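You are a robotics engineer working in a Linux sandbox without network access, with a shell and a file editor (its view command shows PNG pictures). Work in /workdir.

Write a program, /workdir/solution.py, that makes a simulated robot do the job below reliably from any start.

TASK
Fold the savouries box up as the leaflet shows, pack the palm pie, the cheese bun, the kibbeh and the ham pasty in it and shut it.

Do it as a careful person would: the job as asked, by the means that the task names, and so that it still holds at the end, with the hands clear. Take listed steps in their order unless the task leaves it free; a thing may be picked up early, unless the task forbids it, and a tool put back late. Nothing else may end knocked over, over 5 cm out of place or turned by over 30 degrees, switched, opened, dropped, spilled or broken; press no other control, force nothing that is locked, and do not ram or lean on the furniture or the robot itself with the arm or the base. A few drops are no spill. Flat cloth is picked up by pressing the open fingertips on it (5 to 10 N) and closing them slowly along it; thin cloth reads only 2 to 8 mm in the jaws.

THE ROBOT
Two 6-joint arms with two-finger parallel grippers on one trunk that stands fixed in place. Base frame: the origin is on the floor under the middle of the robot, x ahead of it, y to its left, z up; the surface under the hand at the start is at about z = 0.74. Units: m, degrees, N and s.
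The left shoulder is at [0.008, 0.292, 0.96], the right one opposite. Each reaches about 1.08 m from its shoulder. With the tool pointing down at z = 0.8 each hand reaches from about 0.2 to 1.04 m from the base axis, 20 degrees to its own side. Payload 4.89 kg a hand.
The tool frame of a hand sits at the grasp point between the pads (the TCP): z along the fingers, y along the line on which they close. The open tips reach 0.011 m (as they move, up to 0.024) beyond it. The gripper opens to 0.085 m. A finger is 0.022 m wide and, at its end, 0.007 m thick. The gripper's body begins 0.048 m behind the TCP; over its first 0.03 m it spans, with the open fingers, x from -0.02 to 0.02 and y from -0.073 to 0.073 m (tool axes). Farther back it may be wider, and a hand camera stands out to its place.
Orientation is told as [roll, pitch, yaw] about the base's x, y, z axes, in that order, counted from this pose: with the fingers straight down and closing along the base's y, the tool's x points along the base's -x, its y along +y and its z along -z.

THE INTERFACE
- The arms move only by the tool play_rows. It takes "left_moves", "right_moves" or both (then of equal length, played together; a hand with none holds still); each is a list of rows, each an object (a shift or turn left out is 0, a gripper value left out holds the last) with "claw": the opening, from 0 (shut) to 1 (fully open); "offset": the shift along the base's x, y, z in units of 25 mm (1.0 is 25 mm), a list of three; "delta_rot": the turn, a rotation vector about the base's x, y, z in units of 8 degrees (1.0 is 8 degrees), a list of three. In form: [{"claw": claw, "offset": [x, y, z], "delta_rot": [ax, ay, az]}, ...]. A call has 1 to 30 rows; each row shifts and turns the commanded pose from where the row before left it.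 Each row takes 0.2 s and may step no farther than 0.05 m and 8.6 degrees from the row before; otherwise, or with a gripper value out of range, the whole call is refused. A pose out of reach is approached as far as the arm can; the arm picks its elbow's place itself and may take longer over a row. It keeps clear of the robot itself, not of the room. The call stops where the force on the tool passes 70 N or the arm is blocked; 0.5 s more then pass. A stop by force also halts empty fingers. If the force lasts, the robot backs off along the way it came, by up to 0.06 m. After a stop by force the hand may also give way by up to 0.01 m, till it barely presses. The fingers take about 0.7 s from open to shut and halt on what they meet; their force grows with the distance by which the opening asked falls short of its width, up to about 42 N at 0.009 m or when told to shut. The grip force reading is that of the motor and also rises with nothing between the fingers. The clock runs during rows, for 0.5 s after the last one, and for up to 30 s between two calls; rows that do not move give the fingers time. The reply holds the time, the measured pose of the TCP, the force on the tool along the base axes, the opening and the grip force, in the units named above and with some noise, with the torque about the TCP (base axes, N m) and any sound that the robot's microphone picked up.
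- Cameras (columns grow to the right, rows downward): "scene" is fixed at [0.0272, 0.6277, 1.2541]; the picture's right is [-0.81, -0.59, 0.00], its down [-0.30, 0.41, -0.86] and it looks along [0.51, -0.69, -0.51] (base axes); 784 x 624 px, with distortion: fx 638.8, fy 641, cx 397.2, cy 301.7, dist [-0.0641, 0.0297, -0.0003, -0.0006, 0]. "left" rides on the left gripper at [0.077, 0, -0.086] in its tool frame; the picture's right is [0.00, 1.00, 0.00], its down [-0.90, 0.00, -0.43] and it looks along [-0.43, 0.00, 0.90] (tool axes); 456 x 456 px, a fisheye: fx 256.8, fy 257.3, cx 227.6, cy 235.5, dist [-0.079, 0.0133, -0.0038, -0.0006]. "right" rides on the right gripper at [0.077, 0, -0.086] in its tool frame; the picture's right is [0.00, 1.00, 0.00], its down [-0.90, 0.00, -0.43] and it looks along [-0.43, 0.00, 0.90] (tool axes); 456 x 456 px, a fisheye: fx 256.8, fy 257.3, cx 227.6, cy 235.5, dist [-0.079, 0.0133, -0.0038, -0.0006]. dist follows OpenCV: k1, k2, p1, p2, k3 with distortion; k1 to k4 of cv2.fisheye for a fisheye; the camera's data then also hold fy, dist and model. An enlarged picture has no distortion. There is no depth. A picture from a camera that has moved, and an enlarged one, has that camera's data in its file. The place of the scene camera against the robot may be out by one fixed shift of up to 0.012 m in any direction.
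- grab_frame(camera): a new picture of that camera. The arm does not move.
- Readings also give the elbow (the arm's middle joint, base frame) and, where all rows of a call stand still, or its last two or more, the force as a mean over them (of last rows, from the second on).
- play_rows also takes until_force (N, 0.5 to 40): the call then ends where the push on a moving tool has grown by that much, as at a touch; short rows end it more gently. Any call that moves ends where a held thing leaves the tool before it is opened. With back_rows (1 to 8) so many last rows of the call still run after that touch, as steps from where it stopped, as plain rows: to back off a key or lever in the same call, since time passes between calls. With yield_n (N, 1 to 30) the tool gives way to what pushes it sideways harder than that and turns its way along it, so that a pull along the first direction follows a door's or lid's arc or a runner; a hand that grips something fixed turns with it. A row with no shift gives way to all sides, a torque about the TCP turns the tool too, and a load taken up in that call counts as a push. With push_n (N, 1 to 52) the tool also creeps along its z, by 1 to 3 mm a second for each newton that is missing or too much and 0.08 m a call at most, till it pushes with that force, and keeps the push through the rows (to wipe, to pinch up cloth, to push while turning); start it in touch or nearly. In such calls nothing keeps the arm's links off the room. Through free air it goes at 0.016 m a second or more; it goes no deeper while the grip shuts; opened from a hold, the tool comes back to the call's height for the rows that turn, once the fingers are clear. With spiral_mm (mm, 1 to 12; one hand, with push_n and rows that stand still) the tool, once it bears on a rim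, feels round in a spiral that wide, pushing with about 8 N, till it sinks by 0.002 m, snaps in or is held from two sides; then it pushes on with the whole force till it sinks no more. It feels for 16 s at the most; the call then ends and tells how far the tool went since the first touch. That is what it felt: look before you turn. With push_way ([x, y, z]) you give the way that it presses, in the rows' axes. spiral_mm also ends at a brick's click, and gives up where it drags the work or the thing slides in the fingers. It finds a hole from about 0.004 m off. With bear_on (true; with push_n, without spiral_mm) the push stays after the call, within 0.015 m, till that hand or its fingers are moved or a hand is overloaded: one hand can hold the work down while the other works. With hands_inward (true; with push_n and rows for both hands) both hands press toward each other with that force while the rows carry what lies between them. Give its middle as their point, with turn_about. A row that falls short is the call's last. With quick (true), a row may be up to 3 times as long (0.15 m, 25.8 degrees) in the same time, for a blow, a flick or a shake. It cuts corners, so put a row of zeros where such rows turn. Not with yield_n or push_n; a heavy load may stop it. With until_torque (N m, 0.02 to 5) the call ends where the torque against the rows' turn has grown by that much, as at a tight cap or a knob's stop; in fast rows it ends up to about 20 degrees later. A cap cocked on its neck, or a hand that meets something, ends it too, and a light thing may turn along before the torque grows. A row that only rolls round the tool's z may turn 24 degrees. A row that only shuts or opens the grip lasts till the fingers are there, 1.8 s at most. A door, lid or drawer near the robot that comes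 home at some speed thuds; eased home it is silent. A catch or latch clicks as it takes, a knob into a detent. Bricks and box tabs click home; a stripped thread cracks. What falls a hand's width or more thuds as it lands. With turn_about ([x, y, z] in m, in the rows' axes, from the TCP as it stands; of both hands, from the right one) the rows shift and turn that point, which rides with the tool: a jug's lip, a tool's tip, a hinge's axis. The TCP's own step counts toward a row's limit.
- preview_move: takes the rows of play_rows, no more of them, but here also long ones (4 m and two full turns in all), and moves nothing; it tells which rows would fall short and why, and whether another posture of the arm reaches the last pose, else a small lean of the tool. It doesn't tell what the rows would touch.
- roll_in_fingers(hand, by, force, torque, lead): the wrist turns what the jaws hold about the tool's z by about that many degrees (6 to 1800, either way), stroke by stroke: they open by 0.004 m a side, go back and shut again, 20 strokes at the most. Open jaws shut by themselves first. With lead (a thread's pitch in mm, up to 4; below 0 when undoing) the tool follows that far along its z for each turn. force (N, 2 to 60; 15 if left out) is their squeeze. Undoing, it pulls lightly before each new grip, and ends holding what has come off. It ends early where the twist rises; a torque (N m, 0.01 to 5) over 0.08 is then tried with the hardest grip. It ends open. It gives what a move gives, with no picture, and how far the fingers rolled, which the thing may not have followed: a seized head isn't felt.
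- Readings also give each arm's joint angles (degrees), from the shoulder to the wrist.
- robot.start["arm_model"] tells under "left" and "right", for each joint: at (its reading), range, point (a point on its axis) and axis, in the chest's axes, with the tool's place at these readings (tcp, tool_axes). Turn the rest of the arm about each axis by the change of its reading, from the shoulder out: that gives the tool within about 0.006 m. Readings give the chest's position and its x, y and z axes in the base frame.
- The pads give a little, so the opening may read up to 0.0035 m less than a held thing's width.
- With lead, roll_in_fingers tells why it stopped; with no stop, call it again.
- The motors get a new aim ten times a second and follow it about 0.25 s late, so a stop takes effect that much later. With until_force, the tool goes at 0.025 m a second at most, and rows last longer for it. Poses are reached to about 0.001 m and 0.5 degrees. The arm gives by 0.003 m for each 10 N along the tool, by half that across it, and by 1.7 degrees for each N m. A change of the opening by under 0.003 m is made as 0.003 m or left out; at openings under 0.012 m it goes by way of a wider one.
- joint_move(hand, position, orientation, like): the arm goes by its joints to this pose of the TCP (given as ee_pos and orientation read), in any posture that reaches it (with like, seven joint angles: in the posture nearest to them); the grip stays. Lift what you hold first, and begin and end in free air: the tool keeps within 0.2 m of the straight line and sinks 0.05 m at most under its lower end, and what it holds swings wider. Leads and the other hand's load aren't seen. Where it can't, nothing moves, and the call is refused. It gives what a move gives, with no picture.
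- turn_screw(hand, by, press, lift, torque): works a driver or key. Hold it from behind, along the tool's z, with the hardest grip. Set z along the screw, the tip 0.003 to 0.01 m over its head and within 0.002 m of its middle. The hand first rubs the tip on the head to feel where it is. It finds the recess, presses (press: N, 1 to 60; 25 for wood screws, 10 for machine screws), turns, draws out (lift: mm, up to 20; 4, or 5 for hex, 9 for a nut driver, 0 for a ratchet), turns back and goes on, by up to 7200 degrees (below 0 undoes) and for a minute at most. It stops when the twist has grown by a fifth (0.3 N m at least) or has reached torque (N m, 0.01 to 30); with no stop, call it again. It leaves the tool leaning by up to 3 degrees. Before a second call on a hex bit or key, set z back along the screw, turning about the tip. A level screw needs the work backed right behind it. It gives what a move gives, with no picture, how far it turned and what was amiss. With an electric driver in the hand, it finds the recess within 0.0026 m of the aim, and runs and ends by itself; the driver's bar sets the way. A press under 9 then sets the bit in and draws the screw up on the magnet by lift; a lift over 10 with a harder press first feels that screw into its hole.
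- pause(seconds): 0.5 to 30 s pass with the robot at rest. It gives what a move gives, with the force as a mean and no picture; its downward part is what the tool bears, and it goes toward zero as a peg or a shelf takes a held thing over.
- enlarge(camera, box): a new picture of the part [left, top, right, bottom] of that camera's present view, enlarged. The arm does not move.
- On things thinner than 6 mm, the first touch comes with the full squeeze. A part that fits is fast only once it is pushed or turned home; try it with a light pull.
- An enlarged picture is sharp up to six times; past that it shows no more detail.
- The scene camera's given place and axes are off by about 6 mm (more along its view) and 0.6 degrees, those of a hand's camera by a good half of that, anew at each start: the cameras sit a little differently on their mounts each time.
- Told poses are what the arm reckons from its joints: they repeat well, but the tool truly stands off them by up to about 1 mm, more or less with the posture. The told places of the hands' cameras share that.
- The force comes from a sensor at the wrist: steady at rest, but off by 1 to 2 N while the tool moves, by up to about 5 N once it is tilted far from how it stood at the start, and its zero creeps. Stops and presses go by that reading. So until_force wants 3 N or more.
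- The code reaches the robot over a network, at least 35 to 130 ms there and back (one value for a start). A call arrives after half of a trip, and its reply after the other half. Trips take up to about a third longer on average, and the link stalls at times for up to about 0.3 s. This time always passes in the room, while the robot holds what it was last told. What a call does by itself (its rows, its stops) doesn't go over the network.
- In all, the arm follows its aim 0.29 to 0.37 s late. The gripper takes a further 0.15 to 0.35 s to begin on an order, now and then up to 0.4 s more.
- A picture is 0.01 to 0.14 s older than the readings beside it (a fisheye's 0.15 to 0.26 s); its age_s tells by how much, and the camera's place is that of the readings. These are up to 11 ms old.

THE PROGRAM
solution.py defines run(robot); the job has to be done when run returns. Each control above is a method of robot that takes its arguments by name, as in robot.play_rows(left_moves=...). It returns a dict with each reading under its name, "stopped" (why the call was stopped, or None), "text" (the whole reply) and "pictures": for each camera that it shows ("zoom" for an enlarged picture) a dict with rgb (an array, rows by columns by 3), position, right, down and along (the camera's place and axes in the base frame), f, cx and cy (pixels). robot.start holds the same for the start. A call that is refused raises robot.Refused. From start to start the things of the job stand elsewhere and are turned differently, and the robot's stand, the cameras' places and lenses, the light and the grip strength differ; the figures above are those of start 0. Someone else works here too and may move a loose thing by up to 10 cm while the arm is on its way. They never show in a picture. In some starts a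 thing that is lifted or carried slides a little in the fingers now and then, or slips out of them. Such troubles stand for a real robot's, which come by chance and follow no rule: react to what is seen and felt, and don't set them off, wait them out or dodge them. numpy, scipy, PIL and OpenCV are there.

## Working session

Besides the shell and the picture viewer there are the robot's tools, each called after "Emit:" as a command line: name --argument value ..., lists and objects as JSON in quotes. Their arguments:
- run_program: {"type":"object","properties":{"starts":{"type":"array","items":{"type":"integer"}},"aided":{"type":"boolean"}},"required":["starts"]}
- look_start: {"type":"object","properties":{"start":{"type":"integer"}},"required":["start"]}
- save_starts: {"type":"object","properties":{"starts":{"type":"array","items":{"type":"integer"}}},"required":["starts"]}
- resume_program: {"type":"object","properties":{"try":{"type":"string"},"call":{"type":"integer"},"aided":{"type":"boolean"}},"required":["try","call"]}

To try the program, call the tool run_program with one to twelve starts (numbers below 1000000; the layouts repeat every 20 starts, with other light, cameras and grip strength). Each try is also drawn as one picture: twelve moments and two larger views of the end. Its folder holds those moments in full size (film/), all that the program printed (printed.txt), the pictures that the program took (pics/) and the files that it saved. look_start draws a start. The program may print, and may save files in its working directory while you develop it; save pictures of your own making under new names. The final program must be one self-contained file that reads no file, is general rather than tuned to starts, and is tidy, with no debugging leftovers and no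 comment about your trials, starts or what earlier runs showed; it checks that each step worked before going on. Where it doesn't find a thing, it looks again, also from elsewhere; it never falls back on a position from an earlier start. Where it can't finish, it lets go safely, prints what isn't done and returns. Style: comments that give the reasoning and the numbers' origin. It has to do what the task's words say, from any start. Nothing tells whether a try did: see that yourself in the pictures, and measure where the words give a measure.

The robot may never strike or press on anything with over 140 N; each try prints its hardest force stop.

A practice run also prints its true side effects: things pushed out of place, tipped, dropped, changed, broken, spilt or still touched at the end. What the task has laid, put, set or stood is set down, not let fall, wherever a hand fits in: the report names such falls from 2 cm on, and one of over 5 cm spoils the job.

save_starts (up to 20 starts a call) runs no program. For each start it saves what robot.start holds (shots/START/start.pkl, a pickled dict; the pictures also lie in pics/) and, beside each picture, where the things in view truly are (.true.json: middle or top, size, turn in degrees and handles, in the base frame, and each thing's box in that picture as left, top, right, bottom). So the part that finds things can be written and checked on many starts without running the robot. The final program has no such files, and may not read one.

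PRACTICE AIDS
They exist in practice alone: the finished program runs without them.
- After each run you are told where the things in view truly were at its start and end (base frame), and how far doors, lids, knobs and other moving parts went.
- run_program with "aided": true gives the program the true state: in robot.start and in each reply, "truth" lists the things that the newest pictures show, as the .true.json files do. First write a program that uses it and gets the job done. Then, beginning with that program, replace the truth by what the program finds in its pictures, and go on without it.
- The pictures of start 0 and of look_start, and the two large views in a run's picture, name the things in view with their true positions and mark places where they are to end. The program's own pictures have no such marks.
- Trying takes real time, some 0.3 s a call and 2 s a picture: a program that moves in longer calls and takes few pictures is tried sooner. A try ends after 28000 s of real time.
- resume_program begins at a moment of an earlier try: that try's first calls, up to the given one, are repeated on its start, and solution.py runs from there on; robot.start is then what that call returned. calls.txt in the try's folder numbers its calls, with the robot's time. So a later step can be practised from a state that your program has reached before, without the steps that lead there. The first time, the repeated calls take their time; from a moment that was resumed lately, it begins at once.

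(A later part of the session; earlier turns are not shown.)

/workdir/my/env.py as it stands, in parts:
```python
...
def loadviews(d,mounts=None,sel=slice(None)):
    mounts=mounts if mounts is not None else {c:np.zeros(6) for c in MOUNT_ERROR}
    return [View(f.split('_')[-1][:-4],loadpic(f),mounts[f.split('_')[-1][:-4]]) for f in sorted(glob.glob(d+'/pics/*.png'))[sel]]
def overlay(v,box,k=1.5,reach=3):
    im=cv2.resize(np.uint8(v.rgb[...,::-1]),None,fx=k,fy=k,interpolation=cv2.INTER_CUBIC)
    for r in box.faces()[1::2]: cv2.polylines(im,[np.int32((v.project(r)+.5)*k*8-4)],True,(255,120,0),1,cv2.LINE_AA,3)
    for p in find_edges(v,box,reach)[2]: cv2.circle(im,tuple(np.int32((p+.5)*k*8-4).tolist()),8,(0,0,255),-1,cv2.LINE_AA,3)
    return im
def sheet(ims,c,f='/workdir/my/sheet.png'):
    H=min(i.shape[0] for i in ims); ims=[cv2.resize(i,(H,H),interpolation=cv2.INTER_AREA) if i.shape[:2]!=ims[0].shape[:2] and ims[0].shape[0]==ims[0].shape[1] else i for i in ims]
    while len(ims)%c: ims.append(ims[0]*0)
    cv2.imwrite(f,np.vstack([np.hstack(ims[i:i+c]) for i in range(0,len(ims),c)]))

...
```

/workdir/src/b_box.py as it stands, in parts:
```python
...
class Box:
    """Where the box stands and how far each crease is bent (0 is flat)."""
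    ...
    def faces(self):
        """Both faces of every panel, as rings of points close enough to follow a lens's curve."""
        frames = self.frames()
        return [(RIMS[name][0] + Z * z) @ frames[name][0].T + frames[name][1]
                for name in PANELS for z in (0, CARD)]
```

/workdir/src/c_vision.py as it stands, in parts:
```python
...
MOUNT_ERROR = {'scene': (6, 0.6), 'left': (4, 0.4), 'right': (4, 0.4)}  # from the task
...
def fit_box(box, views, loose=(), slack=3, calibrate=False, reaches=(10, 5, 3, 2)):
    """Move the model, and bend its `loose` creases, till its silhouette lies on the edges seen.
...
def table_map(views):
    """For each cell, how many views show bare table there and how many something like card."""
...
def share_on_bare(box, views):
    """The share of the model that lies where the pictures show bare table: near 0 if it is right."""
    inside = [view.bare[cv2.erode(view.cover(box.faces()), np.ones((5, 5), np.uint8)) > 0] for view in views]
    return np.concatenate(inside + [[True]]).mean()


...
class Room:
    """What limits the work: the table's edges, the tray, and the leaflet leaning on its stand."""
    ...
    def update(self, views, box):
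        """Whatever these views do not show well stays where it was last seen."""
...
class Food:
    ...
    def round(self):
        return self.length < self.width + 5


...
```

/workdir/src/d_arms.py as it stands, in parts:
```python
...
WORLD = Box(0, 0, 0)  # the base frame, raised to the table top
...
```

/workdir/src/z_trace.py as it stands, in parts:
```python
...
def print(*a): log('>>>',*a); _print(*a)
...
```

Emit:
run_program --starts '[23,25,26,27,31,32,33,39]' --aided true

```text
start 23: the program ran to its end; ended at 649 s after 367 calls; force stops 0; side effects: none; picture: runs/053_start23/film.png
truly, at the start (base frame, m): savouries box middle [0.519, 0.062, 0.741], turned 19.0 degrees; palm pie middle [0.519, -0.287, 0.758], turned -49.0 degrees; savouries box inside top [0.519, 0.063, 0.743], turned 19.0 degrees; cheese bun middle [0.574, -0.35, 0.758], turned -49.0 degrees; kibbeh middle [0.582, -0.231, 0.758], turned 31.0 degrees; ham pasty middle [0.637, -0.294, 0.755], turned 51.0 degrees; savouries box right side middle [0.622, 0.096, 0.741], turned to -0.0 degrees (shut 90.0, open 0.0); savouries box back wall middle [0.485, 0.164, 0.741], turned to -0.0 degrees (shut 90.0, open 0.0); savouries box right back ear middle [0.587, 0.198, 0.741], turned to 0.0 degrees (shut 90.0, open 0.0); savouries box front wall middle [0.554, -0.041, 0.741], turned to -0.0 degrees (shut 90.0, open 0.0); savouries box right front ear middle [0.656, -0.005, 0.741], turned to -0.0 degrees (shut 90.0, open 0.0); savouries box left side middle [0.417, 0.027, 0.741], turned to -0.0 degrees (shut 90.0, open 0.0); savouries box left back ear middle [0.383, 0.129, 0.741], turned to 0.0 degrees (shut 90.0, open 0.0); savouries box wall top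 middle [0.564, -0.069, 0.741], turned to -0.0 degrees (shut 90.0, open 0.0); savouries box lid middle [0.452, 0.262, 0.741], turned to -0.0 degrees (shut 90.0, open 0.0); savouries box right lid wing middle [0.543, 0.296, 0.741], turned to 0.0 degrees (shut 90.0, open 0.0)
truly, at the end (base frame, m): savouries box middle [0.524, 0.057, 0.741], turned 17.0 degrees; savouries box wall top middle [0.548, -0.018, 0.795], turned to 89.9 degrees (shut 90.0, open 0.0); savouries box front wall middle [0.549, -0.021, 0.768], turned to 89.5 degrees (shut 90.0, open 0.0); savouries box lid flap middle [0.545, -0.01, 0.772], turned to 87.2 degrees (shut 90.0, open 0.0); savouries box inner wall middle [0.547, -0.014, 0.768], turned to 89.4 degrees (shut 90.0, open 0.0); savouries box lid middle [0.522, 0.064, 0.794], turned to 92.6 degrees (shut 90.0, open 0.0); savouries box left lid wing middle [0.454, 0.039, 0.774], turned to 102.2 degrees (shut 90.0, open 0.0); savouries box left side middle [0.446, 0.032, 0.768], turned to 90.0 degrees (shut 90.0, open 0.0); savouries box right side middle [0.602, 0.081, 0.768], turned to 89.3 degrees (shut 90.0, open 0.0); savouries box back wall middle [0.499, 0.136, 0.768], turned to 87.7 degrees (shut 90.0, open 0.0); small baking tray middle [0.579, -0.291, 0.744], turned -49.0 degrees; savouries box leaflet middle [0.846, -0.028, 0.873], turned -87.0 degrees
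truly, parts that move: savouries box right side turns from 90 (shut) to 0 (open) degrees: -0 at the start, -0 to 108.6 on the way, 89.3 at the end; savouries box back wall turns from 90 (shut) to 0 (open) degrees: -0 at the start, -1 to 90.5 on the way, 87.7 at the end; savouries box right back ear turns from 90 (shut) to 0 (open) degrees: 0 at the start, -0.6 to 113.4 on the way, 89.5 at the end; savouries box front wall turns from 90 (shut) to 0 (open) degrees: -0 at the start, -0 to 115.2 on the way, 89.5 at the end; savouries box right front ear turns from 90 (shut) to 0 (open) degrees: -0 at the start, -0.6 to 153.2 on the way, 89.6 at the end; savouries box left side turns from 90 (shut) to 0 (open) degrees: -0 at the start, -0 to 108.9 on the way, 90 at the end; savouries box left back ear turns from 90 (shut) to 0 (open) degrees: 0 at the start, -0.5 to 90 on the way, 89.5 at the end; savouries box wall top turns from 90 (shut) to 0 (open) degrees: -0 at the start, -0 to 90.2 on the way, 89.9 at the end
lock the front wall: the fingers missed the back ears
The box is folded, packed and shut.

start 25: the program ran to its end; ended at 302 s after 159 calls; force stops 0; side effects: none; picture: runs/053_start25/film.png
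truly, at the start (base frame, m): savouries box middle [0.464, 0.3, 0.741], turned 7.0 degrees; palm pie middle [0.504, -0.085, 0.758], turned 132.0 degrees; savouries box inside top [0.464, 0.302, 0.743], turned 7.0 degrees; cheese bun middle [0.449, -0.022, 0.758], turned 132.0 degrees; kibbeh middle [0.441, -0.141, 0.758], turned -148.0 degrees; ham pasty middle [0.386, -0.078, 0.755], turned -128.0 degrees; savouries box back wall middle [0.451, 0.408, 0.741], turned to -0.0 degrees (shut 90.0, open 0.0); savouries box right back ear middle [0.558, 0.42, 0.741], turned to 0.0 degrees (shut 90.0, open 0.0); small baking tray middle [0.445, -0.081, 0.744], turned 132.0 degrees; savouries box right side middle [0.571, 0.314, 0.741], turned to -0.0 degrees (shut 90.0, open 0.0); savouries box lid middle [0.438, 0.51, 0.741], turned to 0.0 degrees (shut 90.0, open 0.0); savouries box right lid wing middle [0.534, 0.525, 0.741], turned to 0.0 degrees (shut 90.0, open 0.0); savouries box left back ear middle [0.343, 0.393, 0.741], turned to 0.0 degrees (shut 90.0, open 0.0); savouries box left side middle [0.357, 0.287, 0.741], turned to -0.0 degrees (shut 90.0, open 0.0); savouries box front wall middle [0.477, 0.193, 0.741], turned to -0.0 degrees (shut 90.0, open 0.0); savouries box right front ear middle [0.585, 0.207, 0.741], turned to -0.0 degrees (shut 90.0, open 0.0)
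truly, at the end (base frame, m): savouries box middle [0.464, 0.248, 0.742], turned -37.0 degrees; palm pie middle [0.504, -0.085, 0.758], turned 132.0 degrees; savouries box inside top [0.465, 0.249, 0.743], turned -37.0 degrees; cheese bun middle [0.449, -0.022, 0.758], turned 132.0 degrees; kibbeh middle [0.441, -0.141, 0.758], turned -148.0 degrees; ham pasty middle [0.386, -0.078, 0.755], turned -128.0 degrees; savouries box inner wall middle [0.422, 0.193, 0.803], turned to 64.8 degrees (shut 90.0, open 0.0); savouries box wall top middle [0.406, 0.171, 0.796], turned to 32.8 degrees (shut 90.0, open 0.0); savouries box front wall middle [0.41, 0.177, 0.767], turned to 73.1 degrees (shut 90.0, open 0.0); savouries box right front ear middle [0.462, 0.149, 0.773], turned to 85.3 degrees (shut 90.0, open 0.0); savouries box left front ear middle [0.369, 0.219, 0.773], turned to 85.3 degrees (shut 90.0, open 0.0); savouries box right side middle [0.533, 0.196, 0.768], turned to 78.8 degrees (shut 90.0, open 0.0); savouries box left side middle [0.395, 0.3, 0.768], turned to 78.8 degrees (shut 90.0, open 0.0); savouries box right back ear middle [0.559, 0.277, 0.773], turned to 86.2 degrees (shut 90.0, open 0.0); savouries box left back ear middle [0.465, 0.346, 0.773], turned to 89.4 degrees (shut 90.0, open 0.0); savouries box back wall middle [0.529, 0.334, 0.741], turned to -0.0 degrees (shut 90.0, open 0.0)
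truly, parts that move: savouries box back wall turns from 90 (shut) to 0 (open) degrees: -0 at the start, -0 to 1 on the way, -0 at the end; savouries box right back ear turns from 90 (shut) to 0 (open) degrees: 0 at the start, -0.4 to 95.7 on the way, 86.2 at the end; savouries box right side turns from 90 (shut) to 0 (open) degrees: -0 at the start, -0 to 110.4 on the way, 78.8 at the end; savouries box lid turns from 90 (shut) to 0 (open) degrees: 0 at the start, 0 to 0 on the way, -0 at the end; savouries box right lid wing turns from 90 (shut) to 0 (open) degrees: 0 at the start, 0 to 0 on the way, 0 at the end; savouries box left back ear turns from 90 (shut) to 0 (open) degrees: 0 at the start, -3.2 to 165.2 on the way, 89.4 at the end; savouries box left side turns from 90 (shut) to 0 (open) degrees: -0 at the start, -0 to 112.3 on the way, 78.8 at the end; savouries box front wall turns from 90 (shut) to 0 (open) degrees: -0 at the start, -0 to 122.7 on the way, 73.1 at the end
fold up a side: ('side', 1) slipped off the pad
lock the front wall: a move fell short (out of reach)
lock the front wall: a move fell short (out of reach)
lock the front wall: a move fell short (out of reach)
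lock the front wall: a move fell short (out of reach)
The hands may not be clear: a move fell short (out of reach)
Not done: lock the front wall, crease a wing, crease a wing, crease the flap, raise the lid, pack the palm pie, pack the cheese bun, pack the kibbeh, pack the ham pasty, shut the lid

start 26: the program ran to its end; ended at 643 s after 363 calls; force stops 0; side effects: none; picture: runs/053_start26/film.png
truly, at the start (base frame, m): savouries box middle [0.427, 0.143, 0.741], turned 12.0 degrees; palm pie middle [0.369, -0.109, 0.758], turned -91.0 degrees; savouries box inside top [0.427, 0.145, 0.743], turned 12.0 degrees; cheese bun middle [0.367, -0.192, 0.758], turned -91.0 degrees; kibbeh middle [0.453, -0.111, 0.758], turned -11.0 degrees; ham pasty middle [0.451, -0.195, 0.755], turned 9.0 degrees; savouries box leaflet middle [0.765, 0.044, 0.873], turned -109.0 degrees; savouries box right side middle [0.533, 0.166, 0.741], turned to -0.0 degrees (shut 90.0, open 0.0); savouries box right front ear middle [0.555, 0.06, 0.741], turned to -0.0 degrees (shut 90.0, open 0.0); savouries box right back ear middle [0.51, 0.271, 0.741], turned to 0.0 degrees (shut 90.0, open 0.0); small baking tray middle [0.41, -0.152, 0.744], turned -91.0 degrees; savouries box front wall middle [0.45, 0.037, 0.741], turned to -0.0 degrees (shut 90.0, open 0.0); savouries box wall top middle [0.456, 0.008, 0.741], turned to -0.0 degrees (shut 90.0, open 0.0); savouries box back wall middle [0.404, 0.249, 0.741], turned to -0.0 degrees (shut 90.0, open 0.0); savouries box inner wall middle [0.462, -0.021, 0.741], turned to -0.0 degrees (shut 90.0, open 0.0); savouries box right lid wing middle [0.477, 0.373, 0.741], turned to 0.0 degrees (shut 90.0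, open 0.0)
truly, at the end (base frame, m): savouries box wall top middle [0.498, 0.13, 0.795], turned to 89.5 degrees (shut 90.0, open 0.0); savouries box lid flap middle [0.499, 0.138, 0.773], turned to 87.5 degrees (shut 90.0, open 0.0); savouries box front wall middle [0.498, 0.127, 0.768], turned to 89.5 degrees (shut 90.0, open 0.0); savouries box inner wall middle [0.498, 0.134, 0.768], turned to 89.7 degrees (shut 90.0, open 0.0); savouries box lid middle [0.505, 0.216, 0.795], turned to 92.1 degrees (shut 90.0, open 0.0); savouries box left lid wing middle [0.43, 0.218, 0.774], turned to 96.9 degrees (shut 90.0, open 0.0); savouries box right side middle [0.585, 0.202, 0.768], turned to 90.8 degrees (shut 90.0, open 0.0); savouries box left side middle [0.423, 0.215, 0.768], turned to 90.7 degrees (shut 90.0, open 0.0); savouries box back wall middle [0.511, 0.291, 0.768], turned to 87.6 degrees (shut 90.0, open 0.0); savouries box leaflet middle [0.765, 0.044, 0.873], turned -109.0 degrees; small baking tray middle [0.41, -0.152, 0.744], turned -91.0 degrees
truly, parts that move: savouries box right side turns from 90 (shut) to 0 (open) degrees: -0 at the start, -0 to 110.3 on the way, 90.8 at the end; savouries box right front ear turns from 90 (shut) to 0 (open) degrees: -0 at the start, -0.4 to 157.3 on the way, 89.6 at the end; savouries box right back ear turns from 90 (shut) to 0 (open) degrees: 0 at the start, -0.4 to 114 on the way, 89.5 at the end; savouries box front wall turns from 90 (shut) to 0 (open) degrees: -0 at the start, -0 to 120.5 on the way, 89.5 at the end; savouries box wall top turns from 90 (shut) to 0 (open) degrees: -0 at the start, -0 to 91 on the way, 89.5 at the end; savouries box back wall turns from 90 (shut) to 0 (open) degrees: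 -0 at the start, -0.3 to 90.5 on the way, 87.6 at the end; savouries box inner wall turns from 90 (shut) to 0 (open) degrees: -0 at the start, -0 to 116.8 on the way, 89.7 at the end; savouries box right lid wing turns from 90 (shut) to 0 (open) degrees: 0 at the start, 0 to 172 on the way, 102.3 at the end
The box is folded, packed and shut.

start 27: the program ran to its end; ended at 689 s after 373 calls; force stops 0; side effects: none; picture: runs/053_start27/film.png
truly, at the start (base frame, m): savouries box middle [0.481, 0.281, 0.741], turned -48.0 degrees; palm pie middle [0.556, -0.104, 0.758], turned 170.0 degrees; savouries box inside top [0.482, 0.282, 0.743], turned -48.0 degrees; cheese bun middle [0.473, -0.089, 0.758], turned 170.0 degrees; kibbeh middle [0.541, -0.187, 0.758], turned -110.0 degrees; ham pasty middle [0.459, -0.172, 0.755], turned -90.0 degrees; savouries box right side middle [0.553, 0.201, 0.741], turned to -0.0 degrees (shut 90.0, open 0.0); savouries box right front ear middle [0.473, 0.129, 0.741], turned to -0.0 degrees (shut 90.0, open 0.0); savouries box front wall middle [0.4, 0.209, 0.741], turned to -0.0 degrees (shut 90.0, open 0.0); savouries box right back ear middle [0.633, 0.273, 0.741], turned to 0.0 degrees (shut 90.0, open 0.0); savouries box wall top middle [0.378, 0.189, 0.741], turned to -0.0 degrees (shut 90.0, open 0.0); small baking tray middle [0.507, -0.138, 0.744], turned 170.0 degrees; savouries box back wall middle [0.561, 0.353, 0.741], turned to -0.0 degrees (shut 90.0, open 0.0); savouries box inner wall middle [0.356, 0.169, 0.741], turned to 0.0 degrees (shut 90.0, open 0.0); savouries box left side middle [0.408, 0.361, 0.741], turned to -0.0 degrees (shut 90.0, open 0.0); savouries box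 left front ear middle [0.329, 0.289, 0.741], turned to -0.0 degrees (shut 90.0, open 0.0)
truly, at the end (base frame, m): savouries box middle [0.504, 0.221, 0.741], turned -5.0 degrees; savouries box wall top middle [0.498, 0.142, 0.795], turned to 85.4 degrees (shut 90.0, open 0.0); savouries box front wall middle [0.498, 0.139, 0.768], turned to 89.5 degrees (shut 90.0, open 0.0); savouries box lid flap middle [0.498, 0.151, 0.772], turned to 87.1 degrees (shut 90.0, open 0.0); savouries box inner wall middle [0.498, 0.146, 0.769], turned to 93.8 degrees (shut 90.0, open 0.0); savouries box lid middle [0.505, 0.228, 0.794], turned to 92.7 degrees (shut 90.0, open 0.0); savouries box left lid wing middle [0.432, 0.23, 0.774], turned to 102.3 degrees (shut 90.0, open 0.0); savouries box left side middle [0.423, 0.227, 0.768], turned to 89.3 degrees (shut 90.0, open 0.0); savouries box right side middle [0.586, 0.214, 0.768], turned to 89.3 degrees (shut 90.0, open 0.0); savouries box back wall middle [0.511, 0.303, 0.768], turned to 87.7 degrees (shut 90.0, open 0.0); savouries box left back ear middle [0.458, 0.303, 0.768], turned to 89.5 degrees (shut 90.0, open 0.0); small baking tray middle [0.507, -0.138, 0.744], turned 170.0 degrees; savouries box leaflet middle [0.881, 0.151, 0.873], turned -99.0 degrees
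truly, parts that move: savouries box right side turns from 90 (shut) to 0 (open) degrees: -0 at the start, -0 to 108.7 on the way, 89.3 at the end; savouries box right front ear turns from 90 (shut) to 0 (open) degrees: -0 at the start, -0.6 to 146.5 on the way, 89.6 at the end; savouries box front wall turns from 90 (shut) to 0 (open) degrees: -0 at the start, -0 to 103 on the way, 89.5 at the end; savouries box right back ear turns from 90 (shut) to 0 (open) degrees: 0 at the start, -0.6 to 114.4 on the way, 89.6 at the end; savouries box wall top turns from 90 (shut) to 0 (open) degrees: -0 at the start, -0 to 86.2 on the way, 85.4 at the end; savouries box back wall turns from 90 (shut) to 0 (open) degrees: -0 at the start, -0.8 to 90.5 on the way, 87.7 at the end; savouries box inner wall turns from 90 (shut) to 0 (open) degrees: 0 at the start, 0 to 139.6 on the way, 93.8 at the end; savouries box left side turns from 90 (shut) to 0 (open) degrees: -0 at the start, -0 to 111 on the way, 89.3 at the end
The box is folded, packed and shut.

start 31: the program ran to its end; ended at 337 s after 176 calls; force stops 0; side effects: none; picture: runs/053_start31/film.png
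truly, at the start (base frame, m): savouries box middle [0.42, 0.319, 0.741], turned -175.0 degrees; palm pie middle [0.461, -0.141, 0.758], turned -132.0 degrees; savouries box inside top [0.42, 0.317, 0.743], turned -175.0 degrees; cheese bun middle [0.406, -0.203, 0.758], turned -132.0 degrees; kibbeh middle [0.524, -0.197, 0.758], turned -52.0 degrees; ham pasty middle [0.469, -0.259, 0.755], turned -32.0 degrees; savouries box left back ear middle [0.537, 0.222, 0.741], turned to 0.0 degrees (shut 90.0, open 0.0); savouries box left lid wing middle [0.537, 0.114, 0.741], turned to 0.0 degrees (shut 90.0, open 0.0); savouries box back wall middle [0.43, 0.211, 0.741], turned to -0.0 degrees (shut 90.0, open 0.0); savouries box lid middle [0.439, 0.108, 0.741], turned to 0.0 degrees (shut 90.0, open 0.0); savouries box left side middle [0.527, 0.329, 0.741], turned to -0.0 degrees (shut 90.0, open 0.0); small baking tray middle [0.465, -0.2, 0.744], turned -132.0 degrees; savouries box leaflet middle [0.724, 0.373, 0.873], turned -87.0 degrees; savouries box lid flap middle [0.449, 0.01, 0.741], turned to 0.0 degrees (shut 90.0, open 0.0); savouries box right lid wing middle [0.343, 0.096, 0.741], turned to 0.0 degrees (shut 90.0, open 0.0); savouries box right back ear middle [0.322, 0.201, 0.741], turned to 0.0 degrees (shut 90.0, open 0.0)
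truly, at the end (base frame, m): savouries box middle [0.469, 0.262, 0.742], turned 161.0 degrees; palm pie middle [0.461, -0.141, 0.758], turned -132.0 degrees; savouries box inside top [0.469, 0.26, 0.743], turned 161.0 degrees; cheese bun middle [0.406, -0.203, 0.758], turned -132.0 degrees; kibbeh middle [0.524, -0.197, 0.758], turned -52.0 degrees; ham pasty middle [0.469, -0.259, 0.755], turned -32.0 degrees; savouries box wall top middle [0.495, 0.336, 0.796], turned to 69.6 degrees (shut 90.0, open 0.0); savouries box inner wall middle [0.494, 0.332, 0.771], turned to 108.9 degrees (shut 90.0, open 0.0); savouries box front wall middle [0.496, 0.339, 0.768], turned to 89.8 degrees (shut 90.0, open 0.0); savouries box right front ear middle [0.445, 0.353, 0.769], turned to 89.6 degrees (shut 90.0, open 0.0); savouries box left front ear middle [0.545, 0.319, 0.769], turned to 89.6 degrees (shut 90.0, open 0.0); savouries box right side middle [0.391, 0.288, 0.768], turned to 88.3 degrees (shut 90.0, open 0.0); savouries box left side middle [0.547, 0.235, 0.768], turned to 88.3 degrees (shut 90.0, open 0.0); savouries box right back ear middle [0.393, 0.203, 0.769], turned to 86.6 degrees (shut 90.0, open 0.0); savouries box left back ear middle [0.493, 0.169, 0.769], turned to 87.1 degrees (shut 90.0, open 0.0); savouries box back wall middle [0.434, 0.159, 0.742], turned to -0.0 degrees (shut 90.0, open 0.0)
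truly, parts that move: savouries box left back ear turns from 90 (shut) to 0 (open) degrees: 0 at the start, -0.5 to 113.5 on the way, 87.1 at the end; savouries box left lid wing turns from 90 (shut) to 0 (open) degrees: 0 at the start, 0 to 0 on the way, 0 at the end; savouries box back wall turns from 90 (shut) to 0 (open) degrees: -0 at the start, -0 to -0 on the way, -0 at the end; savouries box lid turns from 90 (shut) to 0 (open) degrees: 0 at the start, 0 to 0 on the way, -0 at the end; savouries box left side turns from 90 (shut) to 0 (open) degrees: -0 at the start, -0 to 109.9 on the way, 88.3 at the end; savouries box lid flap turns from 90 (shut) to 0 (open) degrees: 0 at the start, 0 to 0 on the way, 0 at the end; savouries box right lid wing turns from 90 (shut) to 0 (open) degrees: 0 at the start, 0 to 0 on the way, 0 at the end; savouries box right back ear turns from 90 (shut) to 0 (open) degrees: 0 at the start, -0.4 to 115.4 on the way, 86.6 at the end
lock the front wall: a move fell short (out of reach)
lock the front wall: a move fell short (out of reach)
lock the front wall: a move fell short (out of reach)
lock the front wall: a move fell short (out of reach)
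The hands may not be clear: a move fell short (out of reach)
Not done: lock the front wall, crease a wing, crease a wing, crease the flap, raise the lid, pack the palm pie, pack the cheese bun, pack the kibbeh, pack the ham pasty, shut the lid

start 32: the program ran to its end; ended at 48 s after 42 calls; force stops 0; side effects: none; picture: runs/053_start32/film.png
truly, at the start (base frame, m): savouries box middle [0.53, 0.196, 0.741], turned -28.0 degrees; palm pie middle [0.589, -0.166, 0.758], turned 59.0 degrees; savouries box inside top [0.531, 0.197, 0.743], turned -28.0 degrees; cheese bun middle [0.633, -0.095, 0.758], turned 59.0 degrees; kibbeh middle [0.517, -0.122, 0.758], turned 139.0 degrees; ham pasty middle [0.56, -0.051, 0.755], turned 159.0 degrees; small baking tray middle [0.575, -0.108, 0.744], turned 59.0 degrees; savouries box left side middle [0.435, 0.246, 0.741], turned to -0.0 degrees (shut 90.0, open 0.0); savouries box front wall middle [0.48, 0.1, 0.741], turned to -0.0 degrees (shut 90.0, open 0.0); savouries box back wall middle [0.581, 0.291, 0.741], turned to -0.0 degrees (shut 90.0, open 0.0); savouries box right side middle [0.626, 0.145, 0.741], turned to -0.0 degrees (shut 90.0, open 0.0); savouries box wall top middle [0.466, 0.074, 0.741], turned to -0.0 degrees (shut 90.0, open 0.0); savouries box left front ear middle [0.385, 0.151, 0.741], turned to -0.0 degrees (shut 90.0, open 0.0); savouries box left back ear middle [0.485, 0.341, 0.741], turned to 0.0 degrees (shut 90.0, open 0.0); savouries box right front ear middle [0.576, 0.05, 0.741], turned to -0.0 degrees (shut 90.0, open 0.0); savouries box right back ear middle [0.676, 0.24, 0.741], turned to 0.0 degrees (shut 90.0, open 0.0)
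truly, at the end (base frame, m): savouries box middle [0.53, 0.196, 0.741], turned -28.0 degrees; palm pie middle [0.589, -0.166, 0.758], turned 59.0 degrees; savouries box inside top [0.531, 0.197, 0.743], turned -28.0 degrees; cheese bun middle [0.633, -0.095, 0.758], turned 59.0 degrees; kibbeh middle [0.517, -0.122, 0.758], turned 139.0 degrees; ham pasty middle [0.56, -0.051, 0.755], turned 159.0 degrees; savouries box left back ear middle [0.485, 0.341, 0.741], turned to 0.0 degrees (shut 90.0, open 0.0); savouries box right front ear middle [0.576, 0.05, 0.741], turned to -0.0 degrees (shut 90.0, open 0.0); savouries box front wall middle [0.48, 0.1, 0.741], turned to -0.0 degrees (shut 90.0, open 0.0); savouries box wall top middle [0.466, 0.074, 0.741], turned to -0.0 degrees (shut 90.0, open 0.0); savouries box left lid wing middle [0.545, 0.431, 0.741], turned to 0.0 degrees (shut 90.0, open 0.0); savouries box inner wall middle [0.452, 0.048, 0.741], turned to -0.0 degrees (shut 90.0, open 0.0); savouries box back wall middle [0.581, 0.291, 0.741], turned to -0.0 degrees (shut 90.0, open 0.0); savouries box lid middle [0.629, 0.383, 0.741], turned to 0.0 degrees (shut 90.0, open 0.0); savouries box right side middle [0.626, 0.145, 0.741], turned to -0.0 degrees (shut 90.0, open 0.0); savouries box left side middle [0.435, 0.246, 0.741], turned to -0.0 degrees (shut 90.0, open 0.0)
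truly, parts that move: savouries box left side turns from 90 (shut) to 0 (open) degrees: -0 at the start, -0 to -0 on the way, -0 at the end; savouries box front wall turns from 90 (shut) to 0 (open) degrees: -0 at the start, -0 to -0 on the way, -0 at the end; savouries box back wall turns from 90 (shut) to 0 (open) degrees: -0 at the start, -0 to -0 on the way, -0 at the end; savouries box right side turns from 90 (shut) to 0 (open) degrees: -0 at the start, -0 to -0 on the way, -0 at the end; savouries box wall top turns from 90 (shut) to 0 (open) degrees: -0 at the start, -0 to -0 on the way, -0 at the end; savouries box left front ear turns from 90 (shut) to 0 (open) degrees: -0 at the start, -0 to -0 on the way, -0 at the end; savouries box left back ear turns from 90 (shut) to 0 (open) degrees: 0 at the start, 0 to 0 on the way, 0 at the end; savouries box right front ear turns from 90 (shut) to 0 (open) degrees: -0 at the start, -0 to -0 on the way, -0 at the end
Nothing is done: the blank, the tray and the leaflet were not all found

start 33: the program ran to its end; ended at 646 s after 378 calls; force stops 0; side effects: none; picture: runs/053_start33/film.png
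truly, at the start (base frame, m): savouries box middle [0.572, 0.192, 0.741], turned -9.0 degrees; palm pie middle [0.542, -0.215, 0.758], turned -3.0 degrees; savouries box inside top [0.572, 0.193, 0.743], turned -9.0 degrees; cheese bun middle [0.626, -0.219, 0.758], turned -3.0 degrees; kibbeh middle [0.546, -0.131, 0.758], turned 77.0 degrees; ham pasty middle [0.629, -0.134, 0.755], turned 97.0 degrees; savouries box right side middle [0.679, 0.175, 0.741], turned to -0.0 degrees (shut 90.0, open 0.0); savouries box leaflet middle [0.857, 0.211, 0.873], turned -110.0 degrees; small baking tray middle [0.586, -0.175, 0.744], turned -3.0 degrees; savouries box right front ear middle [0.662, 0.069, 0.741], turned to -0.0 degrees (shut 90.0, open 0.0); savouries box right back ear middle [0.696, 0.281, 0.741], turned to 0.0 degrees (shut 90.0, open 0.0); savouries box front wall middle [0.555, 0.085, 0.741], turned to -0.0 degrees (shut 90.0, open 0.0); savouries box back wall middle [0.589, 0.299, 0.741], turned to -0.0 degrees (shut 90.0, open 0.0); savouries box wall top middle [0.55, 0.055, 0.741], turned to -0.0 degrees (shut 90.0, open 0.0); savouries box inner wall middle [0.546, 0.026, 0.741], turned to -0.0 degrees (shut 90.0, open 0.0); savouries box left side middle [0.465, 0.209, 0.741], turned to -0.0 degrees (shut 90.0, open 0.0)
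truly, at the end (base frame, m): savouries box middle [0.524, 0.191, 0.741], turned -5.0 degrees; savouries box wall top middle [0.518, 0.112, 0.795], turned to 89.0 degrees (shut 90.0, open 0.0); savouries box front wall middle [0.517, 0.109, 0.768], turned to 89.5 degrees (shut 90.0, open 0.0); savouries box lid flap middle [0.518, 0.121, 0.772], turned to 87.2 degrees (shut 90.0, open 0.0); savouries box inner wall middle [0.518, 0.116, 0.768], turned to 90.2 degrees (shut 90.0, open 0.0); savouries box lid middle [0.525, 0.198, 0.794], turned to 92.6 degrees (shut 90.0, open 0.0); savouries box left lid wing middle [0.452, 0.201, 0.774], turned to 102.0 degrees (shut 90.0, open 0.0); savouries box left side middle [0.443, 0.198, 0.768], turned to 89.3 degrees (shut 90.0, open 0.0); savouries box right side middle [0.606, 0.184, 0.768], turned to 89.3 degrees (shut 90.0, open 0.0); savouries box back wall middle [0.531, 0.273, 0.768], turned to 87.7 degrees (shut 90.0, open 0.0); savouries box left back ear middle [0.479, 0.273, 0.768], turned to 89.5 degrees (shut 90.0, open 0.0); small baking tray middle [0.586, -0.174, 0.744], turned -3.0 degrees; savouries box leaflet middle [0.857, 0.211, 0.873], turned -110.0 degrees
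truly, parts that move: savouries box right side turns from 90 (shut) to 0 (open) degrees: -0 at the start, -0 to 109.2 on the way, 89.3 at the end; savouries box right front ear turns from 90 (shut) to 0 (open) degrees: -0 at the start, -0.6 to 157.2 on the way, 89.6 at the end; savouries box right back ear turns from 90 (shut) to 0 (open) degrees: 0 at the start, -0.6 to 113.4 on the way, 89.5 at the end; savouries box front wall turns from 90 (shut) to 0 (open) degrees: -0 at the start, -0 to 120.7 on the way, 89.5 at the end; savouries box back wall turns from 90 (shut) to 0 (open) degrees: -0 at the start, -0.9 to 90.5 on the way, 87.7 at the end; savouries box wall top turns from 90 (shut) to 0 (open) degrees: -0 at the start, -0 to 90.1 on the way, 89 at the end; savouries box inner wall turns from 90 (shut) to 0 (open) degrees: -0 at the start, -0 to 116.2 on the way, 90.2 at the end; savouries box left side turns from 90 (shut) to 0 (open) degrees: -0 at the start, -0 to 108.9 on the way, 89.3 at the end
crease a wing: the edge of ('wing', -1) is not where it was seen
The box is folded, packed and shut.

start 39: the program ran to its end; ended at 655 s after 362 calls; force stops 0; side effects: none; picture: runs/053_start39/film.png
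truly, at the start (base frame, m): savouries box middle [0.381, 0.236, 0.741], turned 19.0 degrees; palm pie middle [0.403, -0.239, 0.758], turned 11.0 degrees; savouries box inside top [0.38, 0.237, 0.743], turned 19.0 degrees; cheese bun middle [0.485, -0.223, 0.758], turned 11.0 degrees; kibbeh middle [0.387, -0.157, 0.758], turned 91.0 degrees; ham pasty middle [0.469, -0.141, 0.755], turned 111.0 degrees; savouries box leaflet middle [0.704, 0.374, 0.873], turned -74.0 degrees; savouries box right front ear middle [0.518, 0.17, 0.741], turned to -0.0 degrees (shut 90.0, open 0.0); savouries box right side middle [0.483, 0.271, 0.741], turned to -0.0 degrees (shut 90.0, open 0.0); savouries box right back ear middle [0.447, 0.373, 0.741], turned to 0.0 degrees (shut 90.0, open 0.0); savouries box front wall middle [0.416, 0.133, 0.741], turned to -0.0 degrees (shut 90.0, open 0.0); savouries box wall top middle [0.426, 0.105, 0.741], turned to -0.0 degrees (shut 90.0, open 0.0); savouries box inner wall middle [0.436, 0.077, 0.741], turned to -0.0 degrees (shut 90.0, open 0.0); small baking tray middle [0.436, -0.19, 0.744], turned 11.0 degrees
truly, at the end (base frame, m): savouries box middle [0.551, 0.062, 0.741], turned 24.0 degrees; savouries box wall top middle [0.583, -0.009, 0.795], turned to 87.9 degrees (shut 90.0, open 0.0); savouries box front wall middle [0.584, -0.013, 0.768], turned to 89.5 degrees (shut 90.0, open 0.0); savouries box lid flap middle [0.58, -0.002, 0.771], turned to 86.9 degrees (shut 90.0, open 0.0); savouries box inner wall middle [0.582, -0.006, 0.769], turned to 91.3 degrees (shut 90.0, open 0.0); savouries box lid middle [0.548, 0.069, 0.794], turned to 92.8 degrees (shut 90.0, open 0.0); savouries box left side middle [0.476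, 0.028, 0.768], turned to 89.4 degrees (shut 90.0, open 0.0); savouries box right side middle [0.625, 0.096, 0.768], turned to 89.4 degrees (shut 90.0, open 0.0); savouries box back wall middle [0.517, 0.137, 0.768], turned to 87.7 degrees (shut 90.0, open 0.0); small baking tray middle [0.436, -0.19, 0.744], turned 11.0 degrees; savouries box leaflet middle [0.704, 0.374, 0.873], turned -74.0 degrees
truly, parts that move: savouries box right front ear turns from 90 (shut) to 0 (open) degrees: -0 at the start, -0.6 to 157.5 on the way, 89.6 at the end; savouries box right side turns from 90 (shut) to 0 (open) degrees: -0 at the start, -0 to 111.5 on the way, 89.4 at the end; savouries box right back ear turns from 90 (shut) to 0 (open) degrees: 0 at the start, -0.6 to 110.9 on the way, 89.6 at the end; savouries box front wall turns from 90 (shut) to 0 (open) degrees: -0 at the start, -0 to 119.6 on the way, 89.5 at the end; savouries box wall top turns from 90 (shut) to 0 (open) degrees: -0 at the start, -0 to 88.9 on the way, 87.9 at the end; savouries box inner wall turns from 90 (shut) to 0 (open) degrees: -0 at the start, -0 to 114.8 on the way, 91.3 at the end; savouries box right lid wing turns from 90 (shut) to 0 (open) degrees: 0 at the start, 0 to 172 on the way, 96.8 at the end; savouries box back wall turns from 90 (shut) to 0 (open) degrees: -0 at the start, -0.5 to 90.5 on the way, 87.7 at the end
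The box is folded, packed and shut.
```

```bash
cd /workdir; ./sm 053
```

```text
23: 0@34 1@42 2@54 3@79 <lock the front wall: the fingers missed the back ears> 4@137 5@163 6@171 7@178 8@209 9@247 10@280 11@311 12@339 13@367 <The box is folded, packed and shut.> 
25: <fold up a side: ('side', 1) slipped off the pad> 0@56 (470 255 -35) (470 255 -35) 1@90 (440 270 -35) 2@103 (440 270 -35) 3@128 (410 285 -35) <lock the front wall: a move fell short (out of reach)> <lock the front wall: a move fell short (out of reach)> <lock the front wall: a move fell short (out of reach)> <lock the front wall: a move fell short (out of reach)> <The hands may not be clear: a move fell short (out of reach)> <Not done: lock the front wall, crease a wing, crease a wing, crease the flap, raise the lid, pack the palm pie> 
26: 0@34 1@42 (500 210 -5) 2@79 3@104 4@139 5@159 6@173 7@180 8@211 9@245 10@278 11@306 12@335 13@363 <The box is folded, packed and shut.> 
27: 0@34 (500 225 -5) 1@68 2@80 3@105 4@132 5@158 6@166 7@173 8@204 9@241 10@284 11@317 12@345 13@373 <The box is folded, packed and shut.> 
31: 0@34 (400 285 -180) 1@67 2@79 (410 150 -215) (410 150 -215) 3@117 (470 255 -200) <lock the front wall: a move fell short (out of reach)> <lock the front wall: a move fell short (out of reach)> <lock the front wall: a move fell short (out of reach)> <lock the front wall: a move fell short (out of reach)> <The hands may not be clear: a move fell short (out of reach)> <Not done: lock the front wall, crease a wing, crease a wing, crease the flap, raise the lid, pack the palm pie> 
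32: <Nothing is done: the blank, the tray and the leaflet were not all found> 
33: 0@34 1@42 2@54 (520 195 -5) 3@91 4@124 <crease a wing: the edge of ('wing', -1) is not where it was seen> 5@169 6@177 7@184 8@215 9@251 10@286 11@318 12@350 13@378 <The box is folded, packed and shut.> 
39: 0@34 (480 135 20) 1@67 2@79 3@104 4@138 (550 60 25) 5@176 6@184 7@191 8@222 9@250 10@278 11@306 12@334 13@362 <The box is folded, packed and shut.> 
```

```bash
cd /workdir; for s in 25 31; do echo "--- $s"; W=230 ./lg 053 $s 'DONE 3' | grep -vE 'hold:|let_go|see#' | grep -B4 -A3 -m2 'out of reach,' | sed -E 's/ [0-9]*s / /; s/<lock_front//; s/w0g[0-9.]*//g; s/out of reach, approached as far as the arm can//'; done;  echo '--- 23'; W=200 ./lg 053 23 'DONE 3' | grep -B6 -m1 '>>>' | sed -E 's/ [0-9]*s / /; s/<lock_front//; s/w0g[0-9.]*//g'; echo '--- 33'; W=200 ./lg 053 33 'DONE 4' | grep -B4 -m1 '>>>';  echo '--- 25';  W=200 ./lg 053 25 | grep -B5 -m1 '>>>'
```

```text
--- 25
#145 roll_front:1357 L(-0 78 111)w84 R(1 -150 129)w38  
#150 roll_front:1359 L(1 78 43)F(-1 -2 11)w51g2.3 LS=92 RS=92 
   ! 151 stopped in row 30 (right hand): the held thing left the tool; the commanded pose is now the measured one
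#153 roll_front:1362 L(1 79 40)F(-0 -0 9)w52g1.9 R(0 -78 27)w9g19.4 FW=90 IW=116 LBE=89 WT=64 
   ! 155 left hand : row 10 (row 10: the arm would meet the other arm; short by 0.014 m and 5.0 degrees)
#155 seat_front:1370 L(53 43 93) R(0 -79 27)w9g19.4  HANDS 7@50/51
>>> lock the front wall: a move fell short (out of reach)
   ! 156 right hand : row 6 (row 6: the arm would meet the other arm; short by 0.012 m and 0.0 degrees)
#156 back_off:1227<_back L(54 44 114)w12 R(0 -79 38)w22g1.3 |box(-1.0 -7.2 0.1) tilt 2 IW=103 LS=86 RS=86 WT=49 
>>> lock the front wall: a move fell short (out of reach)
   ! 157 right hand : row 9 (row 9: the arm would meet the other arm; short by 0.012 m and 0.0 degrees)
--- 31
#156 raise_front:1349 L(126 -28 112) R(2 43 3)F(-1 3 38) LS=70 RS=70 
#163 roll_front:1357 L(1 -151 127)w38 R(3 77 111)w85  
#168 roll_front:1359 R(3 77 41)F(1 0 8)w51 LS=92 RS=92 
#171 roll_front:1362 L(1 -78 26)F(-0 -2 4)w9g13.9 R(3 77 41)F(0 1 8)w52g0.7 FW=90 IW=110 WT=70 
   ! 172 right hand : row 18 (row 18: the arm would meet the other arm; short by 0.021 m and 7.0 degrees)
#172 seat_front:1370 L(1 -78 26)F(-1 -1 4)w9g13.4 R(54 48 98) RBE=87 HANDS 7@28/29
>>> lock the front wall: a move fell short (out of reach)
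   ! 173 left hand : row 7 (row 7: the arm would meet the other arm; short by 0.011 m and 0.0 degrees)
#173 back_off:1227<_back L(1 -78 56)w22 R(55 48 133)w12 LS=88 RS=88 
>>> lock the front wall: a move fell short (out of reach)
   ! 174 left hand : row 8 (row 8: the arm would meet the other arm; short by 0.016 m and 0.0 degrees)
--- 23
#90 raise_front:1349 L(1 45 3)F(0 1 42) R(125 -30 114) LS=70 RS=70 
  see#94  [e379 d0.3 b0.003] err(-0.7 -0.5 0.0)  0.5s 
#95 let_go:1217<roll_front L(1 46 104)  
#96 roll_front:1357 L(0 79 111)w85 R(1 -151 130)w38  
  see#100  [e545 d0.2 b0.000] err(-0.7 -1.2 0.1)  0.3s 
#101 roll_front:1359 L(1 79 39)F(1 1 4)w52 LS=92 RS=92 
>>> lock the front wall: the fingers missed the back ears
--- 33
#131 251s hold:1206<fold R(0 166 7)F(-3 -4 30)w0g10.9  
#132 251s hold:1206<fold R(0 166 7)F(-2 -1 35)w0g11.2  
  see#136  [e520 d0.2 b0.000] err(-0.3 -0.0 -0.0)  0.3s 
#137 256s press_edge:1280<lift L(-102 240 1)F(-31 4 2)w54g15.8 R(-0 165 7)F(4 1 35)w0g10.8  
>>> crease a wing: the edge of ('wing', -1) is not where it was seen
--- 25
#23 33s hold:1206<fold R(-0 -45 6)F(-4 -0 34)w0g26.5  
#24 34s hold:1206<fold R(-0 -45 6)F(-3 -2 40)w0g26.1  
  see#28  [e560 d0.3 b0.000] err(0.8 0.3 -0.1)  0.2s 
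#29 38s press_edge:1280<lift L(108 33 5)F(12 1 -0)w49g6.0 R(-1 -45 6)F(-5 -1 40)w0g25.9 RS=2 
#30 43s lift:1290<fold L(96 33 31)w47 R(-1 -45 6)F(-5 -1 40)w0g26.1 RS=6 
>>> fold up a side: ('side', 1) slipped off the pad
```

```bash
cd /workdir && cat > my/t12.py <<'E'
exec(open('/workdir/my/env.py').read())
d='runs/'+sys.argv[1]; mounts={c:np.zeros(6) for c in MOUNT_ERROR}
V=loadviews(d,mounts,slice(0,10)); wide,views=V[:3],V[3:]; print([v.camera for v in V])
bare,card=table_map(wide); score,*pose=match_shape((card-bare)/np.maximum(card+bare,1),WORLD.faces(),range(-180,180,4)); print(score,pose)
fit=fit_box(Box(*pose),views,calibrate=True,reaches=(12,8,4,2,2)); print(fit.box,fit.edges,[round(share_on_bare(fit.box,[v]),3) for v in views])
_ms=match_shape; EV=[]
def match_shape(e,*a):
    r=_ms(e,*a); EV.append(e); print(np.round(r,2)); return r
room=Room(); room.update(views+wide,fit.box)
e=cv2.resize(np.uint8((EV[0].T[::-1,::-1]+1)*127),None,fx=1.52,fy=1.52,interpolation=cv2.INTER_NEAREST)
cv2.imwrite('my/sheet.png',np.hstack([np.dstack([e]*3),overlay(views[0],fit.box,1),overlay(views[1],fit.box,1)]))
E
python3 my/t12.py 053_start32
```

```text
['left', 'right', 'scene', 'left', 'right', 'left', 'right', 'left', 'right', 'scene']
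0.8269497156143188 [np.float64(532.0), np.float64(192.0), -28]
Box(x=np.float64(530.5533348014524), y=np.float64(195.08426088960553), yaw=np.float64(-27.842231748512535), bend={}) 1944 [np.float64(0.0), np.float64(0.0), np.float64(0.0), np.float64(0.0), np.float64(0.0), np.float64(0.0), np.float64(0.0)]
[   0.8  576.  -108.   -33. ]
[  0.4 976.  252.    4. ]
```

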